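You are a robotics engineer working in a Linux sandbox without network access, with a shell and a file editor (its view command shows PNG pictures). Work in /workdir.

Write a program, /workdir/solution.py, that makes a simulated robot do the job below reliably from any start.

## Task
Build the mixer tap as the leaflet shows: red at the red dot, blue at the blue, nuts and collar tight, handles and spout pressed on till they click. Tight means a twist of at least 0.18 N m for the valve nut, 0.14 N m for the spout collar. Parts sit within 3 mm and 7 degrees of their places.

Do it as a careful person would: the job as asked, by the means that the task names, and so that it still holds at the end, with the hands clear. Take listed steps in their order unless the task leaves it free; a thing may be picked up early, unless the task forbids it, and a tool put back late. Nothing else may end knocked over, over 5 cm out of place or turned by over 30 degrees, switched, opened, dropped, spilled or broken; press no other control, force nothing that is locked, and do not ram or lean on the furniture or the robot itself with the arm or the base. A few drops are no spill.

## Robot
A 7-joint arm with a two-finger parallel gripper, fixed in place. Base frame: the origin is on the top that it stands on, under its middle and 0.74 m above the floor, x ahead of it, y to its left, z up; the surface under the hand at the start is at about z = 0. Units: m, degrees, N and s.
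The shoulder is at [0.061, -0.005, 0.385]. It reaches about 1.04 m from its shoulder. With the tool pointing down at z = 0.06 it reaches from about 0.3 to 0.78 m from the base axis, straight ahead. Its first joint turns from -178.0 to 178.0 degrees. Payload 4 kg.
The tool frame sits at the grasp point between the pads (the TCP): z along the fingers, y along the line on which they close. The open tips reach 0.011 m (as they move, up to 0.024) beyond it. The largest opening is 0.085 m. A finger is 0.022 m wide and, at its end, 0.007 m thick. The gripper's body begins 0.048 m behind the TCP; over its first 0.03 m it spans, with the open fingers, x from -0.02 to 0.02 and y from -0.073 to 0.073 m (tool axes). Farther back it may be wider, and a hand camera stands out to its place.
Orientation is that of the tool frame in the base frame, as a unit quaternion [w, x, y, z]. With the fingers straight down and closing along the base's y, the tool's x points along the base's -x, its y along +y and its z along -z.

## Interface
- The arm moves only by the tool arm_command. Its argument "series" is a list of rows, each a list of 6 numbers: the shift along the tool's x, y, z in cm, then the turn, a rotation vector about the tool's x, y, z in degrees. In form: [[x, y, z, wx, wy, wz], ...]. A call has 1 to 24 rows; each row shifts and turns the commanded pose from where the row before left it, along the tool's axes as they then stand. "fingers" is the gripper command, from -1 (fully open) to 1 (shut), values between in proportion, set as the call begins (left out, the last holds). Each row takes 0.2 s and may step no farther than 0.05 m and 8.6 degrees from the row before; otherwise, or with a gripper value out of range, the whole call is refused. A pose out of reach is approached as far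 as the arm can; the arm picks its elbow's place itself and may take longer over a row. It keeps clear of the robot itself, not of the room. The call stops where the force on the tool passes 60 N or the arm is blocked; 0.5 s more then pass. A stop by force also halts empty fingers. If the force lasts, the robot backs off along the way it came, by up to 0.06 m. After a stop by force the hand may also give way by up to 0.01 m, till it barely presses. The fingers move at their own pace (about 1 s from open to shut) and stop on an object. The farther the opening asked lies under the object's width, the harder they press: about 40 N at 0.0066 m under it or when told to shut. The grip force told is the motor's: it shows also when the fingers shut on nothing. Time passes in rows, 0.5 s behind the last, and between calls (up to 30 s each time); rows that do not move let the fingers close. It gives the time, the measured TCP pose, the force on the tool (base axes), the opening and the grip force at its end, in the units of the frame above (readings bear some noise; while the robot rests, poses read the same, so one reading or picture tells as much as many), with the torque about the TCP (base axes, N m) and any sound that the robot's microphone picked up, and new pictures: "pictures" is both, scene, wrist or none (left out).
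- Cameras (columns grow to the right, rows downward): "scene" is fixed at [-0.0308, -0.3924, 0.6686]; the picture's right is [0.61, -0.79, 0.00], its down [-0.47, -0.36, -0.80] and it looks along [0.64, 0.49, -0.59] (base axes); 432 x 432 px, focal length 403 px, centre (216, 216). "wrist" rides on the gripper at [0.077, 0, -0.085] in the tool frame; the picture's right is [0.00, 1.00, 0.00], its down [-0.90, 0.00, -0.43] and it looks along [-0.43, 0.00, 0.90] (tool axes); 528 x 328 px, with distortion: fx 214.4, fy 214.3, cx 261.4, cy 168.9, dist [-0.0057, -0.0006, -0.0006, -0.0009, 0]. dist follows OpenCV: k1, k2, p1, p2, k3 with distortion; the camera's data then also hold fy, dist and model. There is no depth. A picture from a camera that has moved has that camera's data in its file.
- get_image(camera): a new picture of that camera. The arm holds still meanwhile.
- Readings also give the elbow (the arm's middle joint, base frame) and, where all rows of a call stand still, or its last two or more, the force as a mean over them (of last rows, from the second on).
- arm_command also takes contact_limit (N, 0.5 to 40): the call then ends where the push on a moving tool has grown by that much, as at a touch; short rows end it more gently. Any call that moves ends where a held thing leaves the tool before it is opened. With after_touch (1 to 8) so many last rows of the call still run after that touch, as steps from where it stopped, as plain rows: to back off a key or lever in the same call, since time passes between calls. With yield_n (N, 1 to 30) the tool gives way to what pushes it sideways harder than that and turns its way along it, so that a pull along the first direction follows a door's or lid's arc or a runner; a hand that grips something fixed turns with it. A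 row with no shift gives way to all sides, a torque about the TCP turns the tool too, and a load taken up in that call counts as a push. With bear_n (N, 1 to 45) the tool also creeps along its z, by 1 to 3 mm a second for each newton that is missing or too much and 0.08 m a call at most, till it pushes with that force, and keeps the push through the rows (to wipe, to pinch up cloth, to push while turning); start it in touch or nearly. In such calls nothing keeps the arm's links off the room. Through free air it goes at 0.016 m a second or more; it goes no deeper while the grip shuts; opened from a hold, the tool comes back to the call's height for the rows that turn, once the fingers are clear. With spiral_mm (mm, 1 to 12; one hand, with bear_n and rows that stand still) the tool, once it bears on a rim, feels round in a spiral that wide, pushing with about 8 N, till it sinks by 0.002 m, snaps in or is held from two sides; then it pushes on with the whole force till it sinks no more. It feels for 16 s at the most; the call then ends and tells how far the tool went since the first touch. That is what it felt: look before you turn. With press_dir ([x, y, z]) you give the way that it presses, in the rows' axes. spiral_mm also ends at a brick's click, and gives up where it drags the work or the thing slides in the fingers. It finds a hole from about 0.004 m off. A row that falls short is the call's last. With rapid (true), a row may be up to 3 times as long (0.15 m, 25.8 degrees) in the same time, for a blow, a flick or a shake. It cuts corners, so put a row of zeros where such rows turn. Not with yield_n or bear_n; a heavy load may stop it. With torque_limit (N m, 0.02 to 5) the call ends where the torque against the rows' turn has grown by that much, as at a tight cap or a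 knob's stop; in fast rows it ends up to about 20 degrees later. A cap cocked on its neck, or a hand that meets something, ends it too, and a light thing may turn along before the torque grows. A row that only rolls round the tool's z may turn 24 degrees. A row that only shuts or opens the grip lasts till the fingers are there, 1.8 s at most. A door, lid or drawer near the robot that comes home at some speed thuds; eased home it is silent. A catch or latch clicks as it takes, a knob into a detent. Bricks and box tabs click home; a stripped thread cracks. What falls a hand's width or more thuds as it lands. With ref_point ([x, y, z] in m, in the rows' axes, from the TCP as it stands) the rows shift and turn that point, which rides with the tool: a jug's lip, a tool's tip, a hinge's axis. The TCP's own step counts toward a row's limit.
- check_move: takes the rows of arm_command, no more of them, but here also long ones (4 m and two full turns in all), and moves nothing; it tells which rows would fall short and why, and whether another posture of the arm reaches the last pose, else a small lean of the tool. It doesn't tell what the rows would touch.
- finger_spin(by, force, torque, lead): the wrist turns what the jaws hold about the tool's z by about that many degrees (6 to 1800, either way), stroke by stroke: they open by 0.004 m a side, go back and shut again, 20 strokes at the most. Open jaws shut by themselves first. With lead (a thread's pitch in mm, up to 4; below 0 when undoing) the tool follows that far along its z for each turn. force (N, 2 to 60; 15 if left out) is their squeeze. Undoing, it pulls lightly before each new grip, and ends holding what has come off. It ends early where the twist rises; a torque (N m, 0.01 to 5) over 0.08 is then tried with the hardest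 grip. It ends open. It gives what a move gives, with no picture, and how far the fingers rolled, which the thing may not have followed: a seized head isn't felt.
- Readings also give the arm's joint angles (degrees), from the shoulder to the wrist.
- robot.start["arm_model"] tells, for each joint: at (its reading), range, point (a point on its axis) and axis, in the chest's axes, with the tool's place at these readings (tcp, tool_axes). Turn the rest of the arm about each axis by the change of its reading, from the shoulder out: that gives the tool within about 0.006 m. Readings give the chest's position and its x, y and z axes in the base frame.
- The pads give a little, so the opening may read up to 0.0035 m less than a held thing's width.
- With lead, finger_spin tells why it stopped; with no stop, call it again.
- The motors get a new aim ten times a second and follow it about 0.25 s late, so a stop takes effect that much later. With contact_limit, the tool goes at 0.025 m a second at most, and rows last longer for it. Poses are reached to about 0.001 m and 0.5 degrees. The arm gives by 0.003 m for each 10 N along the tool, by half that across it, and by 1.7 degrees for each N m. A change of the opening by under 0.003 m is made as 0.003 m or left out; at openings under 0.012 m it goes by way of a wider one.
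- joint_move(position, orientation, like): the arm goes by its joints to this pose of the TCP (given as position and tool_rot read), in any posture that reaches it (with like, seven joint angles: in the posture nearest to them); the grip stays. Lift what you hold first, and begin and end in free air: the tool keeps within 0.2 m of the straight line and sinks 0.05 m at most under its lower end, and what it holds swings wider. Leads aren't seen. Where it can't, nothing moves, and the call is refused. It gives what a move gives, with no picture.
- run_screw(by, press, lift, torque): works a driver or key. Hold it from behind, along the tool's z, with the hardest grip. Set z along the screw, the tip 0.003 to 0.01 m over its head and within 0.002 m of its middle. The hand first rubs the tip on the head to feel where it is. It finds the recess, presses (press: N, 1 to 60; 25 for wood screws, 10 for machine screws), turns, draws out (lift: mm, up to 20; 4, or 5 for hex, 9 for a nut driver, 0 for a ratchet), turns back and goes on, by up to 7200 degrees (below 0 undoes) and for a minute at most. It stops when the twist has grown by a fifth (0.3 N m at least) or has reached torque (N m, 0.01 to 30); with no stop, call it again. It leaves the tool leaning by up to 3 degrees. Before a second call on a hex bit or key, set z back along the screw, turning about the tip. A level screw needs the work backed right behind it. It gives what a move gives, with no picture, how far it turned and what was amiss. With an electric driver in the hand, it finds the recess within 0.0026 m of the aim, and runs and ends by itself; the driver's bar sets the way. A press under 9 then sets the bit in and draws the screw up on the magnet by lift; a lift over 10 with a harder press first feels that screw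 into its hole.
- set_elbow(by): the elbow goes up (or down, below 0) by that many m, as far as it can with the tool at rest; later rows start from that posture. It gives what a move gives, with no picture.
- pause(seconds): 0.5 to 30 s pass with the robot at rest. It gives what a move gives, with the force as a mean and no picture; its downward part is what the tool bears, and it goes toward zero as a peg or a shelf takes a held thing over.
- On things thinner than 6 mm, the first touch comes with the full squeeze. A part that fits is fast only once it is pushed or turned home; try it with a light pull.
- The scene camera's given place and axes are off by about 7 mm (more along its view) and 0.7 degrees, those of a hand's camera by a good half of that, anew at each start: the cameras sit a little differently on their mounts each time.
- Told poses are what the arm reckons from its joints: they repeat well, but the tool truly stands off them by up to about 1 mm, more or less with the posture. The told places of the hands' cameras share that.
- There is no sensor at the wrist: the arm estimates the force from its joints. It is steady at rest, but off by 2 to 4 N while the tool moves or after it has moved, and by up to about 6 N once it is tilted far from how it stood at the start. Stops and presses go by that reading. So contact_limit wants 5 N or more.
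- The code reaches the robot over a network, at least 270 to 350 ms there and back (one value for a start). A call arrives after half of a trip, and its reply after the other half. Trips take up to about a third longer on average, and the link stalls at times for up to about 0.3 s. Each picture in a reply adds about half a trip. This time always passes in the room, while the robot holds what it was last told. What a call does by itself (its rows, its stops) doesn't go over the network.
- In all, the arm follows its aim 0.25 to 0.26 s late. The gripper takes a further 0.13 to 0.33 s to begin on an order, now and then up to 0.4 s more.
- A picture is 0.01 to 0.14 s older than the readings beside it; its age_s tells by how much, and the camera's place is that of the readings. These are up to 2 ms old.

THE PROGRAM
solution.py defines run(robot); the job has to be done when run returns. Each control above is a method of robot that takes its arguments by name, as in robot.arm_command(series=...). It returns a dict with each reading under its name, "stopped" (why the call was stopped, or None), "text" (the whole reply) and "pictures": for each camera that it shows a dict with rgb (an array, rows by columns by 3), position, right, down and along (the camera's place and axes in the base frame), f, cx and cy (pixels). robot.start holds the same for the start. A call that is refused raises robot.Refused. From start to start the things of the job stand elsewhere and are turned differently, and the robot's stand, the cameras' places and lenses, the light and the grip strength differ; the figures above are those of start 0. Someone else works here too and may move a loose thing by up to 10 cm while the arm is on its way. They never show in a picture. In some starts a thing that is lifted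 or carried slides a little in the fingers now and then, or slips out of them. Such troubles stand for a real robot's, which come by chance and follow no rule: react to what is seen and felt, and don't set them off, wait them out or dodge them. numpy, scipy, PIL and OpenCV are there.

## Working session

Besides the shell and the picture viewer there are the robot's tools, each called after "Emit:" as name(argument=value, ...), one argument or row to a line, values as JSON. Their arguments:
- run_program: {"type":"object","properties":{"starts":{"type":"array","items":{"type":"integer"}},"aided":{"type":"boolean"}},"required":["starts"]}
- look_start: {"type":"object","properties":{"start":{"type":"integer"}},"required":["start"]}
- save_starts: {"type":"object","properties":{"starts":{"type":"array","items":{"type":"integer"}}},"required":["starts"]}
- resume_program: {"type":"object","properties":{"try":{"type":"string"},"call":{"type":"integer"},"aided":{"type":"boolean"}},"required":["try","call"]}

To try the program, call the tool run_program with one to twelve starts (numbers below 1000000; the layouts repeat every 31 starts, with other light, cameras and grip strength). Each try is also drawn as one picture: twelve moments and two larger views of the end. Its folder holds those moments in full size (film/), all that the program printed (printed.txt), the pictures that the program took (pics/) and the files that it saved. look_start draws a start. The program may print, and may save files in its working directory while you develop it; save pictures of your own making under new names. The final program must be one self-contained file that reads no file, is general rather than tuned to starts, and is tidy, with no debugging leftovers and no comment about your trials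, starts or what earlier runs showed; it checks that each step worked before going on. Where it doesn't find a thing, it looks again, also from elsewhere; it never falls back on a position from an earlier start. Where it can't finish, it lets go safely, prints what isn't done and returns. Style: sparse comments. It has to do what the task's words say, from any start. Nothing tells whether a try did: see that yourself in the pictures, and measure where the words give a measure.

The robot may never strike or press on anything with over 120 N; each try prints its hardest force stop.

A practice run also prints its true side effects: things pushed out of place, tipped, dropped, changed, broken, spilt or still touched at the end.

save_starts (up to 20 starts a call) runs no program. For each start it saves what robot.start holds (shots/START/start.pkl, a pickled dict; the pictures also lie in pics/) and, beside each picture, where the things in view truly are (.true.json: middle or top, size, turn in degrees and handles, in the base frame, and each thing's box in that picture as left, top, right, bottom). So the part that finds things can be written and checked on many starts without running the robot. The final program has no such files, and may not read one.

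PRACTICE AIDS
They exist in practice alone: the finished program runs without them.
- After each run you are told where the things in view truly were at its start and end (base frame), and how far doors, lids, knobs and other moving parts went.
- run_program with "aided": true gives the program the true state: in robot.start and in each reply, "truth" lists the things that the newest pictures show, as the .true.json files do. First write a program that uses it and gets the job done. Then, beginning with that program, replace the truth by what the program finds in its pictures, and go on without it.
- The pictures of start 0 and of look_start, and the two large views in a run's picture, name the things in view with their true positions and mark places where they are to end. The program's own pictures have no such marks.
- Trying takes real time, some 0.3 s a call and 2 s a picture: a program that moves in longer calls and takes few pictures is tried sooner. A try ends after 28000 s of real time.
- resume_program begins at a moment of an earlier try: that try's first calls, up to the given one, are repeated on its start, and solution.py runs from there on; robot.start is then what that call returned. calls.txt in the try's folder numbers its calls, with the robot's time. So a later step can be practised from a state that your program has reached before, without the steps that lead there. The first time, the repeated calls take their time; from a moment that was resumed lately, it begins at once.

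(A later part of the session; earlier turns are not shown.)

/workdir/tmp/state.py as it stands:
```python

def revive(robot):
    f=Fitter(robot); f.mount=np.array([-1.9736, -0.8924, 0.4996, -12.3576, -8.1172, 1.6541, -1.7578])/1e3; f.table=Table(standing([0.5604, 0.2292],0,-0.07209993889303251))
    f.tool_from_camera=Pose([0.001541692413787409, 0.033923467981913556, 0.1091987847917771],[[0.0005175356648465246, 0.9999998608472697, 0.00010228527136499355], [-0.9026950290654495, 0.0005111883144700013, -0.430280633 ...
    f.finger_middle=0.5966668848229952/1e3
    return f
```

```bash
cd /workdir && cat src/70_worker.py
```

```text
# ---------------------------------------------------------------- looking, reaching, carrying

OVERVIEW = 0.31
GRIP_ROOM, TURN_ROOM = 0.084, 0.105


def leaning(yaw, lean):
    return hanging((0, 0), 0, yaw).R @ turn(EY, lean)


def grips(part):
    """Ways to take a part, as (cost, tool pose); the hand may lean about its closing line."""
    kind, axis = part.kind, part.pose.R[:, 2]
    if abs(axis[2]) > 0.9:
        yaws = part.pose.yaw + np.array(kind.grip_yaws)
        spot = part.pose.out(kind.tips * UP) if part.stands() else kind.middle(part.pose) * (1, 1, 0)
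    else:
        yaws = heading(axis) + np.array([0, 180])
        spot = part.pose.out(kind.waist * UP) - 0.008 * UP
    for lean, yaw in lattice(span(-55, 55, 5), yaws):
        R = leaning(yaw, lean)
        slope, askew = abs(R[2, 0]), angle_between(R[:, 2], -axis)
        height = max(spot[2], 0.0025 + (0.011 - 0.01 * slope) * slope)
        crossing = [-0.01 * R[2, 0], 0, tip_reach(kind.width)]
        cost = (askew > 1) + askew / 25 + 10 * (not part.stands() and askew > max(part.pose.tilt, 90) - 33)
        yield cost, Pose([*spot[:2], height] - R @ crossing, R)


def way_in(tool, checks, gap, slants):
    """Corners of a way from above to a tool pose that is free for all (hand, points), or None."""
    level = unit(tool.R[:, 0] * (1, 1, 0))
    for slant, rise in lattice(slants, (0.06, 0.025)):
        door = tool.shifted(slant * level + rise * UP)
        corners = [door, tool.shifted(0.012 * UP), tool]
        poses = through(corners[::-1] + [door.shifted(0.2 * UP)], 0.01)
        if all(hand.clearance(poses, points, gap) >= gap for hand, points in checks):
            return corners
    return None


def apart_from(points, place):
    """The points without those of the socket at a place."""
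    return points[np.hypot(*(points - place)[:, :2].T) > 0.029]


class Worker:
    """Looks, moves among the things, takes parts up and sets them down."""

    def __init__(self, robot):
        self.robot, self.arm = robot, Arm(robot)
        self.mount, self.tool_from_camera, self.finger_middle = None, None, 0.0
        self.table, self.held, self.in_hand = None, None, None

    def look(self):
        """A new picture from the hand. Its camera's place also tells the tool's pose most exactly."""
        picture = self.robot.get_image(camera="wrist")["pictures"]["wrist"]
        if self.tool_from_camera:
            self.arm.tool = camera_pose(picture) @ self.tool_from_camera
        return Shot(picture, self.mount, self.arm.tool, self.arm.opening)

    def look_from(self, xy, yaw, height=OVERVIEW):
        goal = polar(hanging(xy, height, yaw))
        goal[0], goal[3] = np.clip(goal[0], 0.27, 0.67), np.clip(goal[3], -155, 155)
        self.travel(from_polar(goal), FULL_OPENING)
        return self.look()

    def look_closely(self, place):
        tools = [(0, hanging(place, 0.12, yaw)) for yaw in range(0, 360, 10)]
        self.travel(self.plan(tools, 0.05, self.table.points(), slants=[0])[-1], 0.05)
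        return self.look()

    def spot_board(self):
        """A rough pose of the board, from where the hand is or else from a look round."""
        for azimuth in (None, 0, 45, 90, -45, -90):
            if azimuth is None:
                shots = [self.look()]
            else:
                shots = [self.look_from(standing(SHOULDER, 0, azimuth).out(0.5 * EX), azimuth)]
            shots.append(Shot(self.robot.get_image(camera="scene")["pictures"]["scene"]))
            pose, score = max(map(find_board, shots), key=lambda found: found[1])
            if score > 0.42:
                return pose.at_height(0)
        raise Trouble("the tap's board is not to be seen")

    def overview(self, board, wide=False):
        stations = np.array([(-0.25, 0), (-0.25, 0.16), (0, 0.16), (0.25, 0.16), (0.25, 0), (0, -0.04)])
        stations, slant = (stations * (1.3, 1.5), 30) if wide else (stations, 90)
        return [self.look_from(board.out([x, side * y, 0]), board.yaw + slant + 90 * (side - 1))
                for side in (-1, 1) for x, y in stations[::-side]]

    def get_bearings(self):
        """Finds the board and the things round it, and calibrates the hand camera on the board."""
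        board = self.spot_board()
        shots = self.overview(board)
        self.tool_from_camera = mean_pose([s.told.inverse() @ s.tool for s in shots])
        self.mount, board = calibrate(shots, board, np.zeros(7))
        for i, shot in enumerate(shots):
            shots[i] = Shot(shot.picture, self.mount, shot.tool, shot.opening)
        board = max((board, board.turned(UP, 180)), key=lambda pose: match(shots, BOARD, pose))
        self.table = Table(board)
        self.table.update(shots)
        shots, outward = best_views(shots, board.p, 4), heading(board.p - SHOULDER)
        for yaw in (outward + 90, outward, outward - 90):
            shots.append(self.look_from(standing(board.p, 0, yaw).out(-0.03 * EX), yaw, 0.21))
        for x in SOCKET_RADII:
            with suppress(Trouble):
                shots.append(self.look_closely(board.out(x * EX)))
        self.mount, self.table.board = calibrate(shots, board, self.mount)
        last = shots[-1]
        pads = refine([Shot(last.picture, self.mount)], pad_edges(last.opening), last.tool, last.tool.R.T[1:])
        self.finger_middle = last.tool.into(pads.p)[1]
        note("mount", self.mount * 1e3, self.table.board.p, self.table.board.yaw, self.finger_middle * 1e3)  #DEV
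        return shots

    def look_round(self, upset, wide=False):
        """Finds the loose things anew, with a closer look at how those of the upset kind lie."""
        shots = self.overview(self.table.board, wide)
        self.table.update(shots, upset)
        for part in [] if upset is SPOUT else self.table.loose(upset):
            with suppress(Trouble):
                spot = upset.middle(part.pose)
                part.pose, _ = find_part([self.look_closely(spot)] + best_views(shots, spot, 3), upset, spot, True)
                note("SAY close", round(part.pose.tilt), true(upset, spot)[-34:])  #DEV

    def hand(self, opening=None):
        opening = min(self.arm.opening if opening is None else opening, FULL_OPENING)
        return Hand(opening, self.held and self.held.kind, self.in_hand)

    def route(self, goal, opening=None):
        """Poses up, and poses across and down to goal, no higher than the things on the way call for."""
        start, end = self.arm.polar(), polar(goal)
        hands, points = (self.hand(), self.hand(opening)), self.table.points(self.held) if self.table else STAND_POINTS
        gap = 0.03 if self.held and self.held.kind is SPOUT else 0.016
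        for height in span(min(start[2], end[2], OVERVIEW), OVERVIEW, 0.02):
            over_start, over_end = (np.r_[c[:2], max(c[2], height), c[3:]] for c in (start, end))
            across = through([from_polar(over_start)] + arc(over_start, over_end), 0.016)
            if all(hand.clearance(across, points, gap) >= gap for hand in hands):
                break
        step = 0.022 if self.held else 0.048
        rise = arc(start, over_start, step) if height > start[2] else []
        across = [from_polar(over_start)] + arc(over_start, over_end, step)
        sink = across[-1:] + arc(over_end, end, step) if height > end[2] else []
        return rise, across + sink

    def travel(self, goal, opening=None):
        self.arm.aim = self.arm.tool
        rise, rest = self.route(goal, opening)
        if rise and opening and abs(opening - self.arm.opening) > 0.002:
            self.arm.move(rise)
            rise = []
        self.arm.move(rise + rest, opening)

    def plan(self, options, opening, points, wanted=None, slants=(0, 0.03, -0.03, 0.06, -0.06, 0.1, -0.1)):
        """The way in to the best of the (cost, tool pose) options that is in reach, and free for the
        hand and for the part that it holds or wants."""
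        hand, ranked = self.hand(opening), []
        for cost, tool in options:
            cost += strain(tool) + strain(tool.shifted(0.14 * UP)) / 2 + abs(polar(tool)[3]) / 180
            gap = hand.clearance([tool], points, 0.014) if cost < 30 else 0
            if gap > 0.0015:
                ranked.append((cost + 0.016 / gap, gap, tool))
        for cost, gap, tool in sorted(ranked, key=lambda option: option[0])[:100]:
            checks = [(hand, points)]
            if wanted:
                checks.append((Hand(opening, wanted.kind, tool.inverse() @ wanted.pose),
                               points[KDTree(wanted.points()).query(points)[0] > 0.012]))
            corners = way_in(tool, checks, min(0.8 * gap, 0.008), slants)
            self.arm.aim = self.arm.tool
            if corners and self.arm.reaches(sum(self.route(corners[0]), []) + through(corners)):
                note("plan cost %.1f gap %.1f" % (cost, gap * 1e3), polar(tool), corners[0].p - tool.p)  #DEV
                return corners
        raise Trouble("no free way for the hand")

    def sight(self, part, door):
        """Goes to the start of the way in and corrects the part's pose by a picture from there."""
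        kind, table, opening = part.kind, self.table, part.kind.opening
        if kind is SPOUT and part.stands():
            sides = [door.shifted(0.035 * UP).turned(UP, a) for a in (-90, 90)]
            self.travel(min(sides, key=lambda tool: abs(polar(tool)[3])), opening)
            shots = [self.look()]
            table.block = refine(shots, BLOCK, search(shots, BLOCK, [table.block], level_shifts(0.012, 0.001))[0])
            pose, score = in_block(table.block, part.pose.yaw), match(shots, BLOCK, table.block)
        else:
            self.travel(door, opening)
            turns = span(-20, 20, 10) if kind.period or abs(part.pose.R[2, 2]) < 0.9 else [0]
            shots = [self.look()]
            pose = fit_part(shots, kind, [part.pose.turned(UP, a, kind.middle(part.pose)) for a in turns])
            score = likeness(shots, kind, pose)
        note("sight", kind.name, pose.p, (pose.p - part.pose.p) * 1e3, round(pose.yaw), round(score, 2), true(kind, pose.p))  #DEV
        if score < 0.3:
            raise Trouble("the %s is not where it was" % kind.name)
        part.pose = pose

    def feels(self, kind):
        """Whether the fingers have stopped on a thing of that width."""
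        return -0.5 * kind.squeeze < self.arm.opening - kind.width < 0.008

    def grasp(self, part):
        """Shuts the fingers on a part where it is; gives the corners of the way out."""
        arm, kind, before = self.arm, part.kind, part.pose
        arm.raise_elbow()
        corners = self.plan(grips(part), kind.opening, self.table.points(part), part)
        self.sight(part, corners[0])
        corners = [part.pose @ before.inverse() @ corner for corner in corners]
        if kind is SPOUT:
            self.travel(corners[0])
        try:
            arm.aim = arm.tool
            arm.move(through([arm.aim] + corners), contact_limit=8)
            arm.settle(corners[-1], 0.001)
            arm.grip(kind.width - kind.squeeze)
            if not self.feels(kind):
                raise Trouble("the fingers did not get the " + kind.name)
        except Trouble:
            arm.grip(kind.opening)
            arm.move(through([arm.aim] + [corner for corner in corners[::-1] if corner.p[2] > arm.aim.p[2]]))
            raise
        self.look()
        self.held, self.in_hand = part, arm.tool.inverse() @ part.pose
        self.in_hand.p[1] += self.finger_middle - kind.middle(self.in_hand)[1]
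        note("in hand", self.in_hand.p * 1e3, arm.opening)  #DEV
        return corners[-2::-1]

    def take(self, part):
        way_out = self.grasp(part)
        self.arm.move(through([self.arm.aim] + way_out, 0.006 if part.kind is SPOUT else 0.016))

    def held_pose(self):
        return self.arm.tool @ self.in_hand

    def let_go(self):
        part = self.held
        part.pose, self.held = self.held_pose(), None
        self.arm.grip(part.kind.opening)

    def holds_true(self):
        """Whether a new picture shows the held part sitting in the fingers as it was taken."""
        shots, shape = [self.look()], self.held.kind.shape
        here, best = (search(shots, shape, [self.held_pose()], np.outer(span(-reach, reach, 0.0003), self.arm.tool.R[:, 0]))[1]
                      for reach in (0.0018, 0.009))
        fit = refine(shots, shape, self.held_pose(), self.arm.tool.R.T[:2])  #DEV
        note("hold", (fit.p - self.held_pose().p) @ self.arm.tool.R * 1e3, "%.2f best %.2f at 0" % (here, best), self.arm.opening, self.held_pose().p, true(self.held.kind, self.held_pose().p))  #DEV
        return here > 0.6 * best

    def free_spots(self, count=10):
        """Places near the board with room for the hand, the best first."""
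        points = self.table.points(self.held)
        spots = self.table.board.out(lattice(span(-0.24, 0.24, 0.02), span(-0.2, 0.1, 0.02), [0]))
        room = np.array([np.hypot(*(points - spot)[:, :2].T).min() for spot in spots])
        off_reach = np.abs(np.hypot(*(spots - SHOULDER)[:, :2].T) - 0.55)
        cost = 0.1 * (off_reach + np.linalg.norm(spots - self.table.board.p, axis=1)) - np.minimum(room, 0.07)
        return spots[np.argsort(cost)][:4 * count:4]

    def layings(self):
        """Ways to put the held part on the table, as (cost, tool pose): standing if the hand can lean
        that far, else on its side with its top towards the robot, for the next grip to stand it up."""
        kind, axis = self.held.kind, self.in_hand.R[:, 2]
        askew, spots = heading((-axis[2], -axis[0])), self.free_spots()
        for tilt, side, yaw in lattice([0, 10, kind.falls[0][0], self.held.pose.tilt], [-1, 1], span(0, 345, 15)):
            lean = wrap(side * tilt - askew)
            if abs(lean) < 60 and (tilt or side > 0):
                R = leaning(yaw, lean) @ self.in_hand.R
                for spot in spots:
                    cost = tilt / 5 if tilt <= 10 else tilt / 10 + angle_between(R[:, 2] * (1, 1, 0), -spot) / 45
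                    yield cost, kind.resting(spot, R).shifted(0.003 * UP) @ self.in_hand.inverse()

    def set_down(self):
        """Puts the held part on a free spot, from where it can be taken better."""
        arm, part = self.arm, self.held
        corners = self.plan(self.layings(), part.kind.opening, self.table.points(part))
        self.travel(corners[0])
        arm.move(through(corners[:2], 0.022))
        arm.feel(-0.018 * UP)
        self.let_go()
        R = turn(UP, part.pose.yaw) if part.pose.tilt < 30 else part.pose.R
        part.pose = part.kind.resting(part.kind.middle(part.pose), R)
        arm.move(through([arm.aim] + corners[-2::-1]))

    def make_room(self, place, room):
        """Swings the spout round in its block if its arch hangs over a place where the hand has to work."""
        arm, table, spout = self.arm, self.table, self.table.spout
        if spout.fitted or not spout.stands():
            return

        def lack(angle, places, room):
            arch = spout.pose.turned(UP, angle).out(np.outer(span(0.03, 0.092, 0.01), EX))
            return np.maximum(room - np.linalg.norm((arch[:, None] - places)[..., :2], axis=2).min(0), 0).sum()
        if lack(0, [place], room) < 0.012:
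            return
        loose = [part.pose.p for part in table.parts if part.pose and not part.fitted]
        sockets = [table.board.out(x * EX) for x in SOCKET_RADII]
        tool = min((tool for cost, tool in grips(spout) if cost < 1), key=lambda tool: abs(polar(tool)[3]))
        hand = Hand(SPOUT.opening, SPOUT, tool.inverse() @ spout.pose)
        points, angles = apart_from(table.points(spout), spout.pose.p), [0]
        for side in (-1, 1):
            angles += takewhile(lambda a: abs(polar(tool)[3] + a) < 140
                                and hand.clearance([tool.turned(UP, a)], points, 0.012) >= 0.012, side * span(10, 120, 10))
        angle = min(angles, key=lambda a: 2 * lack(a, [place], room) + lack(a, loose, GRIP_ROOM)
                    + lack(a, sockets, TURN_ROOM) + 1e-5 * abs(a))
        if lack(angle, [place], room) < lack(0, [place], room) - 0.012:
            note("SAY swing", angle, "%.3f %.3f %.3f" % (lack(0, [place], room), lack(angle, [place], room), lack(angle, sockets, TURN_ROOM)))  #DEV
            self.grasp(spout)
            arm.move(arm.rolled(angle, 6, 0 * UP))
            self.leave_spout()

    def leave_spout(self):
        """Lets go of the spout in its block and draws the fingers back from under its arch."""
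        arm, spout = self.arm, self.held
        self.let_go()
        spout.pose = in_block(self.table.block, spout.pose.yaw)
        arm.move(line(arm.aim, arm.aim.shifted(-0.08 * arm.aim.R[:, 2]), 0.02))
```

```bash
cd /workdir && cat src/80_job.py
```

```text
# ---------------------------------------------------------------- the job

PITCH = 0.0015


@dataclass
class Step:
    """A part goes into the socket at a place. Heights of its foot: above entry it is clear of the socket,
    under inside it has found its way in, at rest it is let go, and at home it ends."""
    kind: Kind
    place: Pose
    entry: float
    inside: float
    rest: float
    home: float
    twist: float = 0.0
    click: bool = False


def leaflet_steps(board, red_x):
    red, middle, blue = (board @ standing((x, 0), 0, -90) for x in (red_x, 0, -red_x))
    sides = {"red": red, "blue": blue}.items()
    return ([Step(SEAL, place, 0.072, 0.0675, 0.0655, 0.04) for _, place in sides]
            + [Step(CARTRIDGES[colour], place, 0.072, 0.06, 0.054, 0.054) for colour, place in sides]
            + [Step(NUT, place, 0.108, 0.0702, 0.068, 0.064, twist=0.3) for _, place in sides]
            + [Step(BUSH, middle, 0.072, 0.065, 0.061, 0.047)]
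            + [Step(COLLAR, middle, 0.075, 0.0704, 0.068, 0.064, twist=0.26)]
            + [Step(SHROUD, place, 0.108, 0.066, 0.06, 0.06) for _, place in sides]
            + [Step(HANDLES[colour], place, 0.108, 0.098, 0.091, 0.09, click=True) for colour, place in sides]
            + [Step(SPOUT, middle, 0.1, 0.0705, 0.047, 0.047, click=True)])


def likeliest_opening(touches):
    """Where an opening lies, from the places at which a part has landed on its bevelled rim."""
    spots, touches = level_shifts(0.008, 0.0002), np.array(touches)
    off = np.linalg.norm((spots[:, None] - touches)[..., :2], axis=2)
    level = touches[:, 2] - np.minimum(off, 0.0027)
    uneven = np.log1p(((level - np.median(level, axis=1, keepdims=True)) / 0.0005) ** 2).sum(1)
    tried = 3 * np.exp(-(off / 0.001) ** 2).sum(1)
    far = 2 * np.log1p(((spots[:, :2] / (0.0013, 0.0008)) ** 2).sum(1))
    return spots[np.argmin(uneven + tried + far)]


class Fitter(Worker):
    """Carries out the leaflet's steps."""

    def read_steps(self):
        for _ in range(3):
            with suppress(Trouble):
                shots = self.get_bearings()
                left, right = (share(shots, "red", dot) - share(shots, "blue", dot) for dot in self.table.board.out(DOTS))
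                return leaflet_steps(self.table.board, -SOCKET_PITCH if left > right else SOCKET_PITCH)
        raise Trouble("the tap's board was not found")

    def points_round(self, step):
        return apart_from(self.table.points(self.held), step.place.p)

    def choose(self, kind):
        for wide in (True, False, None):
            if self.table.loose(kind):
                return min(self.table.loose(kind), key=lambda part: np.linalg.norm(part.pose.p - self.table.board.p))
            if wide is not None:
                self.look_round(kind, wide)
        raise Trouble("no %s is to be seen" % kind.name)

    def hover(self, step, period):
        """Carries the held part over the socket, turned by any multiple of period."""
        tools = [(0, step.place.at_height(step.rest).turned(UP, a) @ self.in_hand.inverse()) for a in range(0, 360, period)]
        tool = self.plan(tools, step.kind.opening, self.points_round(step), slants=[0])[-1]
        tool = tool.shifted((step.entry + 0.008 - step.rest) * UP)
        self.travel(tool)
        self.arm.settle(tool, 0.001)

    def put_away(self):
        """Stands the spout in its block; anything else, or a spout that will not go there, goes on the table."""
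        if self.held.kind is SPOUT and self.table.block:
            with suppress(Trouble):
                step = Step(SPOUT, self.table.block, BLOCK_TOP + 0.02, BLOCK_TOP - 0.012, BLOCK_PLATE, BLOCK_PLATE)
                self.hover(step, 10)
                self.lower(step)
                self.leave_spout()
                return
        self.set_down()

    def bring(self, step):
        """Ends with the part held over its socket; one that is held askew is put down and taken anew."""
        kind = step.kind
        for _ in range(6):
            part = self.choose(kind)
            if kind is not SPOUT:
                self.make_room(step.place.p, TURN_ROOM if step.twist else GRIP_ROOM)
                self.make_room(part.pose.p, GRIP_ROOM)
            self.take(part)
            if part.stands() and (kind is SPOUT or self.in_hand.tilt > 168):
                self.hover(step, kind.period or 10)
                if kind is SPOUT or self.holds_true():
                    return
            self.put_away()
        raise Trouble("the %s keeps sliding in the fingers" % kind.name)

    def lower(self, step):
        """Lowers the held part to its rest; where it lands on a rim, it is lifted and tried a little aside."""
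        arm, socket = self.arm, standing(step.place.p, 0, self.arm.tool.yaw)
        drops_in = step.rest - step.home > 0.01
        over, touches = arm.aim.shifted(-0.003 * UP), []
        for _ in range(16):
            target = socket.out(likeliest_opening(touches)) if touches else socket.p
            over = over.shifted((target - self.held_pose().p) * (1, 1, 0))
            arm.move([arm.aim.at_height(over.p[2] + 0.005), over.shifted(0.005 * UP), over])
            touched = arm.feel((step.rest - (0 if drops_in else 0.006) - self.held_pose().p[2]) * UP)
            touches.append(socket.into(self.held_pose().p))
            note("lowered", round((touches[-1][2] - step.rest) * 1e3, 1), touches[-1][:2] * 1e3, "aimed", socket.into(target)[:2] * 1e3, touched)  #DEV
            if touches[-1][2] < step.inside:
                if (touched or drops_in) and self.feels(step.kind):
                    return
                break
            over = over.at_height(arm.tool.p[2] + 0.003)
        raise Trouble("the %s does not find its seat" % step.kind.name)

    def free_rolls(self, step, tool, hand):
        """The widest range of rolls through which the hand can turn at a socket."""
        rolls, points = span(-100, 100, 5), self.points_round(step)
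        for gap in (0.012, 0.008, 0.005, 0.002):
            free = [hand.clearance([tool.turned(UP, roll)], points, gap) >= gap for roll in rolls]
            runs = [rolls[run] for run in ndimage.find_objects(ndimage.label(free)[0])]
            widest = max(runs, key=len, default=[])
            if len(widest) > 9:
                return widest[0], widest[-1]
        raise Trouble("no room to turn the " + step.kind.name)

    def strokes(self, step, sense, turns):
        """Grips a nut anew for each stroke. Gives the roll at which the stroke has to end, and the
        twist that is read with open fingers."""
        arm, kind, axis = self.arm, step.kind, step.place.p
        opening, idle = kind.width + 0.011, []
        tool = hanging(axis, step.rest + 0.001 + tip_reach(kind.width), heading(axis - SHOULDER))
        first, last = self.free_rolls(step, tool, Hand(opening))[::sense]
        start = tool.turned(UP, first)
        while turns > 0:
            if arm.opening < opening - 0.003:
                arm.grip(opening)
            idle.append(arm.twist())
            if not min(first, last) - 4 < arm.polar()[3] < max(first, last) + 4:
                self.travel(start)
            arm.aim = arm.tool
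            back = arm.rolled(first - arm.polar()[3], 22, start.p - arm.aim.p)
            arm.move(back + line(back[-1], start))
            arm.settle(start, 0.0008)
            idle.append(arm.twist())
            arm.grip(0)
            if not self.feels(kind):
                raise Trouble("the %s is not on its thread" % kind.name)
            yield last, np.mean(idle)
            turns -= max(abs(first - arm.polar()[3]), 30) / 360

    def screw(self, step):
        """Runs a nut down stroke by stroke until it holds the twist."""
        arm = self.arm
        for last, idle in self.strokes(step, -1, 6):
            angle = last + 18 - arm.polar()[3]
            stop = arm.send(arm.rolled(angle, 12, PITCH * angle / 360 * UP), torque_limit=0.28)
            note("stroke", round(last + 18 - angle - arm.polar()[3]), bool(stop), arm.twist())  #DEV
            if (stop or arm.twist() - idle > 0.15) and self.tighten(step.twist, idle, last):
                arm.grip(step.kind.width + 0.011)
                return
        raise Trouble("the %s does not come tight" % step.kind.name)

    def tighten(self, wanted, idle, last_roll):
        """Turns on in small steps and reads the twist at rest, where the reading is steady."""
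        arm, twists = self.arm, []
        while arm.polar()[3] > last_roll + 2:
            arm.move(arm.rolled(-3, 3, 0 * UP))
            twists.append(arm.twist() - idle)
            if len(twists) >= 4 and not 0.07 < np.mean(twists[-4:]) < wanted:
                break
        note("twists", np.round(twists, 2), "idle %.2f" % idle)  #DEV
        return len(twists) >= 4 and np.mean(twists[-4:]) >= wanted

    def unscrew(self, step):
        """Turns a nut back until a light pull lifts it."""
        arm = self.arm
        for last, _ in self.strokes(step, 1, 5):
            angle = last - arm.polar()[3]
            arm.move(arm.rolled(angle, 12, PITCH * angle / 360 * UP))
            if not arm.feel(0.006 * UP, 8):
                return
        raise Trouble("the %s does not come off" % step.kind.name)

    def press(self, kind, clicks):
        """Pushes harder and harder until one more click has been heard."""
        for force in (15, 25, 35, 45, 45):
            self.arm.bear(force)
            if self.arm.clicks > clicks:
                note("click at", force)  #DEV
                return
        raise Trouble("the %s did not click" % kind.name)

    def press_cap(self, step, clicks):
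        arm = self.arm
        tool = hanging(step.place.p, step.inside + step.kind.height + tip_reach(0) + 0.002, arm.tool.yaw)
        arm.move(line(arm.aim, tool))
        arm.grip(0)
        arm.settle(tool, 0.0006)
        arm.feel(-0.015 * UP)
        self.press(step.kind, clicks)

    def shows_home(self, step, shots):
        if step.kind is SEAL:
            mouth = step.place.at_height(RIM)
            _, clear = search(shots, Shape([(r, 0) for r in SOCKET_RADII[SOCKET_PITCH]]), [mouth], level_shifts(0.001, 0.0005))
            note("seal check %.2f %.2f" % (clear, share(shots, "black", mouth.p + level_shifts(0.005, 0.001))), true(SEAL, mouth.p))  #DEV
            return clear > 0.6 and share(shots, "black", mouth.p + level_shifts(0.005, 0.001)) > 0.58
        shape = NECK if step.kind is SPOUT else step.kind.shape
        pose, _ = search(shots, shape, [step.place.at_height(step.home)], np.outer(span(-0.002, 0.012, 0.0005), UP))
        pose = refine(shots, shape, pose, (UP,), (UP,) if step.kind.period else ())
        note("check", step.kind.name, "dz %.1f" % (1e3 * (pose.p[2] - step.home)), "%.2f/%.1f" % (match(shots, shape, pose), pose.gap(step.place)[1]), true(step.kind, pose.p))  #DEV
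        return pose.p[2] < step.home + 0.003 and pose.gap(step.place)[1] < 6 and match(shots, shape, pose) > 0.2

    def check(self, step):
        """Looks at the fitted part, and again from other sides if that leaves a doubt."""
        arm, shots = self.arm, []
        above = max(step.entry, step.home + step.kind.height) + 0.04
        arm.move(line(arm.aim, arm.aim.at_height(above), 0.022))
        side = -np.sign(arm.polar()[3]) or 1
        for tool in [hanging(arm.aim.p, above + 0.01, arm.aim.yaw + side * a) for a in (0, 90, 45)]:
            if shots:
                if self.hand().clearance([tool], self.table.points(), 0.01) < 0.01:
                    continue
                self.travel(tool)
            shots.append(self.look())
            if (step.kind is not SPOUT or len(shots) > 1) and self.shows_home(step, shots):
                return
        raise Trouble("the %s does not sit right" % step.kind.name)

    def take_back(self, step, part, tool):
        """Takes a part that does not sit right off the tap again, if it is there."""
        arm, kind = self.arm, step.kind
        self.travel(tool.shifted(0.04 * UP), kind.opening)
        arm.feel(-0.038 * UP, 8)
        arm.grip(kind.width - kind.squeeze)
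        if self.feels(kind):
            if step.twist:
                self.unscrew(step)
            if arm.feel(0.03 * UP, 40):
                raise Trouble("the %s does not come off" % kind.name)
            self.held = part
        part.fitted, part.pose = False, None

    def fit(self, step):
        self.bring(step)
        part, clicks = self.held, self.arm.clicks
        self.lower(step)
        tool = self.arm.tool
        if step.kind is SPOUT:
            self.press(SPOUT, clicks)
        self.let_go()
        part.fitted, part.pose = True, step.place.at_height(step.home)
        try:
            if step.twist:
                self.screw(step)
            elif step.click and step.kind is not SPOUT:
                self.press_cap(step, clicks)
            self.check(step)
        except Trouble:
            note("TROUBLE after release", sys.exc_info()[1])  #DEV
            self.take_back(step, part, tool)
            raise

    def empty_hand(self):
        arm = self.arm
        arm.aim = arm.tool
        arm.send([arm.aim] * 4)
        if self.held and self.feels(self.held.kind):
            self.put_away()
        self.held = None

    def complete(self, step, tries=6):
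        """Fits a part; whenever something goes wrong, it frees the hand, looks round and begins anew."""
        fitted = sum(part.fitted for part in self.table.parts)
        for tries_left in reversed(range(tries)):
            try:
                self.fit(step)
                return
            except Trouble as trouble:
                note("TROUBLE", trouble); self.look(); self.robot.get_image(camera="scene")  #DEV
                if not tries_left or fitted != sum(part.fitted for part in self.table.parts):
                    raise
                print("Trying the %s again: %s." % (step.kind.name, trouble))
            self.empty_hand()
            self.look_round(step.kind)

    def withdraw(self):
        """Lets go of what is held, where it is borne, and takes the hand up out of the way."""
        arm = self.arm
        with suppress(Trouble):
            self.empty_hand()
        with suppress(Trouble):
            if self.held:
                arm.feel(-0.25 * UP)
            if arm.reading["grasp_force"] > 2:
                arm.grip(arm.opening + 0.014)
            arm.move(line(arm.aim, arm.aim.at_height(max(arm.aim.p[2], OVERVIEW))))


def run(robot):
    fitter, steps = Fitter(robot), leaflet_steps(Pose(), SOCKET_PITCH)
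    try:
        steps = fitter.read_steps()
        while steps:
            note("STEP", steps[0].kind.name, 0)  #DEV
            fitter.complete(steps[0])
            steps.pop(0)
        print("The tap is built.")
    except (Trouble, robot.Refused) as trouble:
        print("Stopped: %s. Not done: %s." % (trouble, ", ".join(step.kind.name for step in steps)))
    fitter.withdraw()
```

```bash
cd /workdir && ls dev tmp runs | head -150 && cat dev/build.py dev/ed.py dev/lib.py dev/s.py dev/ss.sh
```

```text
dev:
build.py
c.sh
devlog.py
ed.py
events.py
explib.py
fallen.py
lib.py
mock.py
n.sh
s.py
show.py
ss.sh
state.py
vis0.py

runs:
003_start1
004_start3
005_start3
006_start3
007_start3
008_start3
009_start3
010_start3
011_start3
012_start3
013_start0
013_start12
013_start30
013_start7
013_start8
013_start9
014_start1
015_start0
015_start2
015_start4
015_start5
015_start7
015_start9
016_start5
017_start10
017_start11
017_start12
017_start13
017_start18
017_start3
017_start30
017_start4
017_start5
017_start6
017_start7
017_start9
018_start18
018_start9
019_start18
020_start18
021_start1
021_start20
022_start16
022_start19
022_start24
022_start25
023_start1
023_start20
023_start26
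023_start28

tmp:
a.png
all.pkl
b.png
boards.pkl
boards2.pkl
c.pkl
drop.py
drop2.py
e.py
exp.py
m1.txt
m2.txt
m3.npy
m3b.npy
scenes0.png
scenes12.png
scenes24.png
spots.pkl
state.py
t.py
t1.py
t10.py
t2.py
t3.py
t4.py
t5.py
t6.py
t7.py
t8.py
t9.py
v.py
wrists.png
x_survey.py
"""build.py [final | extra files...]: lines ending in '#DEV' are left out of the final build."""
import glob,sys
s=''.join(open(f).read() for f in sorted(glob.glob('/workdir/src/*.py')))
if sys.argv[1:]==['final']:
    s=''.join(l for l in s.splitlines(True) if not l.rstrip().endswith('#DEV')).rstrip()+'\n'
else:
    for f in sys.argv[1:]: s+='\n'+open(f).read()
    s+=open('/workdir/dev/devlog.py').read()
compile(s,'solution.py','exec')
open('/workdir/solution.py','w').write(s); print(len(s.splitlines()),'lines')
def sub(f,*pairs):
    p='/workdir/src/'+f+'.py'; s=open(p).read()
    for a,b in zip(pairs[::2],pairs[1::2]):
        assert s.count(a)==1,(f,s.count(a),a)
        s=s.replace(a,b)
    open(p,'w').write(s)
def put(f,start,text):
    """Replaces the def/class that begins with start."""
    p='/workdir/src/'+f+'.py'; L=open(p).read().splitlines(True)
    i=[k for k,l in enumerate(L) if l.lstrip().startswith(start)]; assert len(i)==1,(f,start,i); i=i[0]
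    ind=len(L[i])-len(L[i].lstrip()); j=i+1
    while j<len(L) and (not L[j].strip() or len(L[j])-len(L[j].lstrip())>ind): j+=1
    if text:
        while not L[j-1].strip(): j-=1
    open(p,'w').write(''.join(L[:i])+text.lstrip('\n')+''.join(L[j:]))
import glob,sys,pickle,json,time
for _f in sorted(glob.glob('/workdir/src/*.py')): exec(compile(open(_f).read(),_f,'exec'))
np.set_printoptions(precision=4,suppress=True,linewidth=200)
def save(n,im): cv2.imwrite('/workdir/tmp/'+n+'.png',np.ascontiguousarray(im[...,::-1]) if im.ndim==3 else im)
def grid(ims,n):
    ims=list(ims)
    while len(ims)%n: ims.append(ims[0]*0)
    return np.vstack([np.hstack(ims[i:i+n]) for i in range(0,len(ims),n)])
def toolpose(p,q): return Pose(p,Rotation.from_quat([q[1],q[2],q[3],q[0]]).as_matrix())
def draw(shot,items,centre=None,half=40,k=4,text=''):
    im=shot.picture['rgb']
    if centre is None: o=np.zeros(2);size=(int(im.shape[1]*k),int(im.shape[0]*k))
    else: o=np.rint(shot.pixels(centre))-half;size=(int(2*half*k),)*2
    out=cv2.warpAffine(im,np.array([[k,0,-o[0]*k],[0,k,-o[1]*k]],float),size,flags=cv2.INTER_CUBIC)
    for shape,pose in items:
        P,T=shape.outline(pose.into(shot.eye.p),max(1.5,5/k)*shot.pixel_size(pose.p)); P=pose.out(P)
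        for (u,v),s in zip((shot.pixels(P)-o)*k,shot.sees(P)):
            if s: cv2.circle(out,(int(round(u*4)),int(round(v*4))),2,(0,255,0),-1,cv2.LINE_AA,2)
    cv2.putText(out,text,(2,12),0,0.42,(255,255,0))
    return out
def note(*a): print(*a)
def records(run):
    out=[]
    with open(run+'/log.pkl','rb') as f:
        while True:
            try: out.append(pickle.load(f))
            except EOFError: return out
def pictures(run,cam='wrist'):
    """[(call number, picture, tool, opening, truth)]"""
    out=[]
    for n,name,kw,d in records(run):
        if 'position' in d and name!='check_move': tool,w=toolpose(d['position'],d['tool_rot']),d['width']
        if cam in d['pictures']:
            p=d['pictures'][cam]
            if 'rgb' in p: im=cv2.imdecode(p['rgb'],1)
            else:
                f=[f for f in glob.glob(f'{run}/pics/*_{cam}.json') if np.allclose(json.load(open(f))['position'],p['position'],atol=1e-4)]
                if not f: continue
                im=np.ascontiguousarray(cv2.imread(f[0][:-4]+'png')[...,::-1])
            out.append((n,dict(p,rgb=im),tool,w,d.get('truth')))
    return out
import re
def bearings(run):
    l=[l for l in open(run+'/notes.txt') if l.startswith('mount')][-1]
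    v=[float(x) for x in re.findall(r'-?\d+\.\d*(?:e-?\d+)?',l)]
    return np.array(v[:7])/1e3,standing(v[7:9],0,v[10])
def rounds(run):
    """Lists of overview shots: [(first call, shots, truth)]"""
    run='/workdir/runs/'+run; mount,board=bearings(run); out=[]; cur=[]
    for n,p,t,w,tr in pictures(run)+[(0,0,Pose(),0,0)]:
        if abs(t.p[2]-0.31)<0.004 and w>0.08: cur.append((n,p,t,w,tr))
        else: cur=[]
        if len(cur)==12: out.append(cur); cur=[]
    return mount,board,out
"""s.py RUN...: one line for each step."""
import sys,re
for run in sys.argv[1:]:
    out='== '+run
    for l in open(f'/workdir/runs/{run}/notes.txt'):
        w=l.split()
        if l.startswith('STEP'): out+='\n'+' '.join(w[1:-1])[:8]+':'
        elif l.startswith('plan') and float(w[2])>3: out+=f' plan{w[2]}/{w[4]}'
        elif l.startswith('in hand'): out+=' T'
        elif l.startswith('hold'):
            m=re.search(r'\] (\S+) best (\S+) at (\S+)',l)
            if float(m[1])<0.9*float(m[2]): out+=f' hold({m[1]},{m[2]}@{m[3]})'
        elif l.startswith('lowered'): out+=' L'+w[1]
        elif l.startswith('stroke'): out+='s'
        elif l.startswith('twists'): last=re.sub(r'\s+',' ',l[7:(l+']').index(']')+1]); out+='t'
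        elif l.startswith('click'): out+=' click'+w[2]
        elif l.startswith('seal check'): out+=' chk '+' '.join(w[2:4])
        elif l.startswith('check'):
            if out[-1]=='t': out+=last
            out+=' chk '+' '.join(re.search(r'dz (\S+) (\S+)',l).groups())
        elif l.startswith(('TROUBLE','Traceback','cpu','SAY')): out+=' <'+l.strip()[:90].replace('TROUBLE ','')+'>'
        elif 'heard' in l and 'snap' not in l: out+=' '+w[0]+l[l.index('heard'):].strip()[:30]
        elif 'REFUSED' in l: out+=' '+l.strip()[:80]
    print(out)
#!/bin/bash
python /workdir/dev/s.py "$@" | sed 's/TRUE \[[^]]*\] yaw [-0-9.]* //g; s/ z \[[^]]*\]//g; s/; the comma[^>]*//g; s/[-0-9.]* tilt/ t/g; s/SAY //g; s/ chk [^ ]* [^ ]*//g; s/the force on the tool changed by as much as was asked/touch/g; s/\/14\.0//g'
```

```bash
cd /workdir && cat dev/mock.py dev/state.py tmp/exp.py tmp/drop.py; ls dev/*.py
```

```text
"""Dry run of the planning on the known layouts, with an ideal arm and no pictures."""
exec(open('/workdir/dev/lib.py').read())
ALL=pickle.load(open('/workdir/tmp/all.pkl','rb')); BOARDS=pickle.load(open('/workdir/tmp/boards2.pkl','rb'))
LOG=[]
def note(*a):
    s=' '.join(map(str,a))
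    if s.startswith('plan') and float(s.split()[2])>4: LOG.append('plan%s/%s'%(s.split()[2],s.split()[4]))
    if s.startswith(('SAY','TROUBLE')): LOG.append('<'+s+'>')
def true(*a): return ''
def table_of(n):
    p,yaw=BOARDS[n]; t=Table(standing(p,0,round(yaw/45)*45)); used=set()
    for th in ALL[n]:
        c=th['centre']
        if th['name']=='leaflet': t.leaflet=standing(c,0,th['yaw'])@standing((0,-0.0975))
        elif th['name']=='swan spout': t.spout.pose=standing(c,BLOCK_PLATE,th['yaw']-90)@standing((-0.047,0)); t.block=standing(t.spout.pose.p,0,th['yaw'])
        elif th['name']!='spout block':
            for part in t.parts:
                if not part.pose and part.kind is not SPOUT and all(w in th['name'] for w in part.kind.name.split()): part.pose=standing(c,0,th['yaw']); break
    if not t.leaflet: t.leaflet=t.board@standing((0,0.22))
    return t
class MockArm(Arm):
    def __init__(s,f):
        s.f=f; s.tool=s.aim=hanging((0.52,-0.15),0.37,0); s.opening=0.085; s.joints=np.zeros(7); s.clicks=0; s.reading={'grasp_force':0}; s.worst=0.02; s.rows_=0; s.top=0
    def send(s,poses,opening=None,**o):
        f=s.f
        if opening is not None: s.opening=max(opening,f.width) if f.near() else opening
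        tgt=f.held or f.target
        pts=f.table.points(tgt)
        for p in through([s.aim]+poses,0.012,6):
            q=pts
            for ax in [f.table.board.out(x*EX) for x in SOCKET_RADII]+[f.table.block.p]:
                if np.hypot(*(p.p-ax)[:2])<0.012 or (f.held and np.hypot(*((p@f.in_hand).p-ax)[:2])<0.005): q=apart_from(q,ax)
            g=f.hand().clearance([p],q,0.02); 
            if g<s.worst: s.worst=g; s.where=(np.round(f.table.board.into(p.p),3),round(polar(p)[3]),bool(f.held))
            s.joints[6]+=wrap(polar(p)[3]-s.joints[6]); s.top=max(s.top,abs(s.joints[6]))
            if strain(p)==np.inf and 'FAR' not in LOG: LOG.append('FAR')
        for a,b in zip([s.aim]+poses,poses):
            d,ang=a.gap(b); assert d<0.05 and (ang<8.6 or ang<24 and angle_between(a.R[:,2],b.R[:,2])<1e-3),(d,ang)
        s.rows_+=len(poses); s.tool=s.aim=poses[-1]
    def reaches(s,poses): return all(strain(p)<np.inf for p in poses)
    def twist(s): return 0
    def raise_elbow(s): pass
    def bear(s,*a,**k): s.clicks+=1
    def feel(s,shift,limit=5):
        s.send(line(s.aim,s.aim.shifted(shift+(0.006 if s.f.target.kind not in (SEAL,BUSH) or shift[2]==-0.018 else 0)*UP),0.01)); return True
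class Mock(Fitter):
    def __init__(s,table):
        s.table=table; s.held=s.in_hand=s.target=None; s.finger_middle=0; s.arm=MockArm(s); s.width=0
    def near(s): return s.target is not None and s.target.pose is not None and s.arm.tool.p[2]-0.024<s.target.points()[:,2].max()
    def look(s): pass
    def sight(s,part,door):
        s.target=None
        if part.kind is SPOUT and part.stands(): s.travel(min([door.shifted(0.035*UP).turned(UP,a) for a in (-90,90)],key=lambda t:abs(polar(t)[3])),part.kind.opening)
        else: s.travel(door,part.kind.opening)
        s.target=part; s.width=part.kind.width; LOG.append('T')
    def holds_true(s): return True
    def shows_home(s,*a): return True
    def screw(s,step):
        for last,_ in s.strokes(step,-1,0.01):
            r=s.arm.polar()[3]-last
            if r<110: LOG.append('roll%d'%r)
            s.arm.send(s.arm.rolled(-r,12,0*UP))
        s.arm.grip(step.kind.width+0.011)
if __name__=='__main__':
  for n in map(int,sys.argv[1:]):
    f=Mock(table_of(n)); out=''; t0=time.time(); takes=0
    if not f.table.block: print(n,'no spout known'); continue
    for step in leaflet_steps(f.table.board,-SOCKET_PITCH):
        if not any(p.kind is step.kind and p.pose and not p.fitted for p in f.table.parts): continue
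        LOG.clear(); f.arm.worst=0.02
        try: f.fit(step)
        except Trouble as e: LOG.append('<<%s>>'%e); f.held=None
        if f.arm.worst<0.004: LOG.append('gap%.1f %s %s %s'%(f.arm.worst*1e3,*f.arm.where))
        takes+=LOG.count('T')-1
        if set(LOG)!={'T'}: out+=' | %s: %s'%(step.kind.name[:6],' '.join(LOG))
    print(n,'+%d'%takes,'j7 %d'%f.arm.top,'%ds'%(time.time()-t0),out,flush=True)
"""state.py RUN: writes tmp/state.py with revive(robot) -> Fitter that knows the mount and board of that run."""
exec(open('/workdir/dev/lib.py').read())
import re
run='/workdir/runs/'+sys.argv[1]
l=[l for l in open(run+'/notes.txt') if l.startswith('mount')][-1]
v=[float(x) for x in re.findall(r'-?\d+\.\d*(?:e-?\d+)?',l)]
P=pictures(run)[1:13]
t=mean_pose([camera_pose(p).inverse()@tool for n,p,tool,w,tr in P])
open('/workdir/tmp/state.py','w').write(f'''
def revive(robot):
    f=Fitter(robot); f.mount=np.array({v[:7]})/1e3; f.table=Table(standing({v[7:9]},0,{v[10]}))
    f.tool_from_camera=Pose({t.p.tolist()},{t.R.tolist()})
    f.finger_middle={v[11]}/1e3
    return f
''')
print(v,t.p)
def run(robot):
    f=revive(robot); steps=leaflet_steps(f.table.board,-SOCKET_PITCH)
    for s in steps[:-1]:
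        p=[p for p in f.table.parts if p.kind is s.kind and not p.fitted][0]; p.fitted,p.pose=True,s.place.at_height(s.home)
    f.look_round(SPOUT)
    try: f.complete(steps[-1],3)
    except Trouble as e: print(e)
    f.withdraw()
def run(robot):
    f=Fitter(robot); steps=f.read_steps(); rng=np.random.default_rng(int(f.mount[0]*1e7)%1000)
    for step in steps:
        note("STEP", step.kind.name, 0)
        try:
            if step.kind is not SPOUT:
                with suppress(Trouble):
                    part=f.choose(step.kind); f.make_room(part.pose.p,GRIP_ROOM); f.take(part)
                    spot=f.free_spots()[0]
                    opts=[(rng.random(),Pose(spot+rng.uniform(0.08,0.14)*UP,leaning(y,l))) for y in range(0,360,20) for l in (-50,50)]
                    f.travel(f.plan(opts,0.06,f.table.points(part))[-1])
                    f.let_go(); f.arm.send([f.arm.aim]*5); f.look(); note('SAY dropped',true(step.kind,spot))
                f.empty_hand(); f.look_round(step.kind)
            f.complete(step,3)
        except Trouble as e:
            print(step.kind.name,e); f.withdraw(); break
    f.withdraw()
dev/build.py
dev/devlog.py
dev/ed.py
dev/events.py
dev/explib.py
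dev/fallen.py
dev/lib.py
dev/mock.py
dev/s.py
dev/show.py
dev/state.py
dev/vis0.py
```

```bash
cd /workdir && cat dev/devlog.py; cp -r src bak/src_023; bash dev/ss.sh 023_start28 023_start26 018_start9; du -sh runs; df -h . | tail -1
```

```text
# ---- development logging
import sys, pickle as _pickle, time as _time, traceback as _tb
np.set_printoptions(precision=4, suppress=True, linewidth=200)
def note(*a):
    with open('notes.txt', 'a') as f: print(*a, file=f)
class _Log:
    def __init__(s, robot):
        s._r = robot; s.start = robot.start; s.Refused = robot.Refused; s.n = 0
        s._dump('start', {}, robot.start)
    def _dump(s, name, kw, d):
        rec = {k: v for k, v in d.items() if k != 'pictures'}
        rec['pictures'] = {c: dict(p, rgb=cv2.imencode('.png', np.asarray(p['rgb']))[1]) for c, p in (d.get('pictures') or {}).items()}
        with open('log.pkl', 'ab') as f: _pickle.dump((s.n, name, kw, rec), f)
        if d.get('pictures') and d.get('truth') is not None: _Log.truth = d['truth']
    def __getattr__(s, name):
        def call(**kw):
            s.n += 1
            try: d = getattr(s._r, name)(**kw)
            except s.Refused as e:
                note('#%d' % s.n, name, 'REFUSED', e); raise
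            s._dump(name, kw, d)
            skip = ('t:', 'position', 'tool_rot', 'force:', 'ft_torque', 'width', 'grasp_force', 'joint angles', 'elbow', 'chest', 'truth', 'joints allow', 'mean force')
            k2 = {k: (len(v) if k == 'series' else round(v, 3) if isinstance(v, float) else v) for k, v in kw.items()}
            extra = ' | '.join(l for l in d['text'].split('\n') if not l.startswith(skip))[:330] if name != 'get_image' else ''
            vals = ' '.join(str(d[k]) for k in ('t', 'position', 'force', 'width', 'grasp_force') if k in d)
            if 'joint angles' in d: vals += ' tz %s j%s' % (d['ft_torque'][2], [round(j) for j in d['joint angles']])
            note('  #%d' % s.n, name[:5], ' '.join('%s=%s' % (k[:7], v) for k, v in k2.items()), vals.replace(', ', ','), extra)
            return d
        return call
_Log.truth = None
def true(kind, p):
    c = [t for t in _Log.truth or [] if all(w in t['name'] for w in kind.name.split()) and (kind is not SPOUT or 'swan' in t['name'])]
    if not c: return ''
    t = min(c, key=lambda t: np.hypot(*(t['centre'][:2] - p[:2])))
    return 'TRUE %s yaw %s tilt %s z %s' % (t['centre'][:2], t['yaw'], t['tilt'], t['foot_top_z'])
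_run = run
def run(robot):
    t = _time.process_time()
    try: _run(_Log(robot))
    except BaseException:
        note(_tb.format_exc()); raise
    finally: note('cpu', round(_time.process_time() - t))
== 023_start28
seal: T <dropped t 90> <close 0 9] yaw  t 0> <close 90 aw  t 90> plan16.3/8.8 T plan11.8 plan7.7 T T hold(0.26,0.29@0) L-0.2
seal: T #139heard: thud <dropped t 0> <close 0 24] yaw  t 0> T hold(0.22,0.33@0) L-0.6
red cart: plan3.2 T <dropped t 90> <close 90 aw  t 90> plan4.1 T T L-0.6
blue car: T <dropped t 90> <close 90 w  t 90> plan4.1 T T L0.0
nut: plan3.1 T #336heard: thud <dropped> <close 180> plan7.7 T plan10.2 plan10.2 T plan3.2 T L0.9stsststssstst[0.6 0.69 0.53 0.6 ]
nut: T #487heard: thud <dropped> <close 180> plan7.7 T plan10.2 plan10.2 T plan3.2 T <stopped in row 4: the held thing left the tool> <close 0 1] yaw  t 0> <the fingers did not get the nut> <close 0 4] yaw  t 0> T L0.7sssstsstst[0.36 0.62 0.19 0.41]
bush: T #685heard: thud | stopped in row 7 <close 0 1] yaw  t 0> T L0.1
collar: T #740heard: thud <dropped t 180> <close 180 ] yaw  t 180> plan7.7 T plan10.3 plan10.2 T plan3.2 T <stopped in row 4: the held thing left the tool> <close 0 ] yaw  t 0> T L1.1sststststsst[ 0.24 0.29 0.22 0.19 -0.09 0.26 0.69]
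shroud: T #958heard: thud <dropped> <close 180> <close 0> plan8.0 T plan11.8 plan7.3 T plan3.3 T L0.0
shroud: T <dropped> <close 180> plan7.7 T <stopped in row 4: the held thing left the tool> <close 180  yaw  t 180> plan7.7 T plan10.2 plan10.2 T plan3.2 T L0.3
red hand: T <dropped t 39> <close 40 w  t 39> T T L-0.1 click25
blue han: plan3.4 T <dropped t 0> <close 0 55] yaw  t 0> plan3.2/6.5 T L0.2 click25
spout: plan3.1 T L-0.8 click25 <cpu 486>
== 023_start26
seal: T <dropped t 90> <close 90 aw  t 90> T T L-1.2
seal: plan4.1 T #125heard: thud <dropped t 180> <close 0 ] yaw  t 180> T hold(0.26,0.38@0) L1.1
red cart: T #185heard: thud <dropped t 90> <close 90 aw  t 90> plan4.1 T T L-0.9
blue car: T plan17.6/13.9 T plan10.1 <stopped in row 3: the held thing left the tool> <close 90 yaw  t 90> plan16.0 T plan10.1 plan9.8 T T L-0.2
nut: T <dropped t 0> <close 0 ] yaw  t 0> <close 0 54] yaw  t 0> T L0.7sssssst[0.41 0.52 0.77 0.05]
nut: T <dropped> <close 180> plan7.7 T plan10.1 plan15.7 T plan10.1 plan10.4/13.9 T plan3.1 T #545heard: thud | stopped in row 9 <stopped in row 9: the held thing left the tool> <close 180  yaw  t 180> plan7.6 T plan11.9 plan7.4 T <stopped in row 1: the held thing left the tool> <cpu 290>
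== 018_start9
seal: <the seal is not where it was> T hold(0.25,0.33@0) L4.5 L0.7
seal: T hold(0.26,0.31@0) L0.1
red cart: T L-0.3
blue car: T T L-0.3
nut: T T L0.5sssssst[ 0.02 0.07 -0. 0.33 0.48 0.58]
nut: T L0.5sssstssst[ 0.06 -0.02 0.42 0.42 0.14 0.54]
bush: T L-0.3
collar: <swing -60.0 0.071 0.000 0.000> T T L0.8sssssst[0.14 0.46 0.69 0.77]
shroud: plan3.2 T T hold(0.23,0.61@0) T L-0.2
shroud: T #403heard: thud | stopped in row 6 <stopped in row 6: the held thing left the tool> plan7.6 T plan11.0 plan4.9 T T L-0.3
red hand: T T L0.1 click35
blue han: T L0.3 click15
spout: T hold(0.41,0.67@0) L-0.8 click15 <cpu 84>
1.6G	runs
/dev/vda        252G  3.0G   79G   4% /
```

View /workdir/start0/pics/000_scene.png

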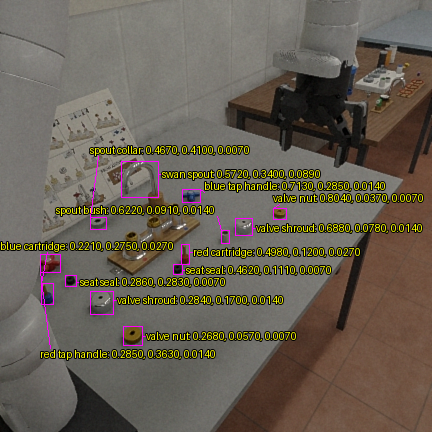

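```bash
cd /workdir && for r in 017_start10 017_start11 017_start3 017_start6 023_start28; do echo == $r; grep -E "^(twists|STEP (nut|collar))" runs/$r/notes.txt | tr -s ' ' | cut -c1-150 | tr '\n' ' ' | sed 's/STEP/\nSTEP/g; s/twists//g'; echo; done; grep -l crack runs/*/notes.txt
```

```text
== 017_start10

== 017_start11

== 017_start3

== 017_start6

== 023_start28

STEP nut 0  [ 0.15 0.1 0.23 0.26 0.17 -0.03 0.22 0.04 0.17 -0.04 -0.03] idle 0.12  [-0.06 0.12 -0.12 0.02] idle 0.14  [ 0.11 0.16 0.15 0.2 0.1 -0.01 0.14 0.01] idle 0.14  [-0. -0.21 0.1 0.11] idle 0.11  [0.6 0.69 0.53 0.6 ] idle 0.12 
STEP nut 0  [ 0.1 0. 0.08 -0.05] idle 0.16  [-0.04 0.06 -0.21 0.15] idle 0.15  [0.36 0.62 0.19 0.41] idle 0.16 
STEP collar 0  [0.12 0.12 0.15 0.07 0.17 0. ] idle 0.09  [ 0.21 0.05 0.27 0.02 0.3 0.08 -0.08 0.24 0.04 0.1 0. 0.14 0.05 0.26 0.18 0.02 0.16 0.07 0.16 0.13 0.2 -0.03 0.18 0.2 0.18 0.12 0.06 0.2 0.12 0  [0.05 0.1 0.12 0.18 0.24 0.13 0.21 0.08 0.06 0.06 0.08] idle 0.07  [ 0.13 0.12 0.08 0.18 -0.05 0.09 -0.03] idle 0.08  [ 0.24 0.29 0.22 0.19 -0.09 0.26 0.69] idle 0.12 
```

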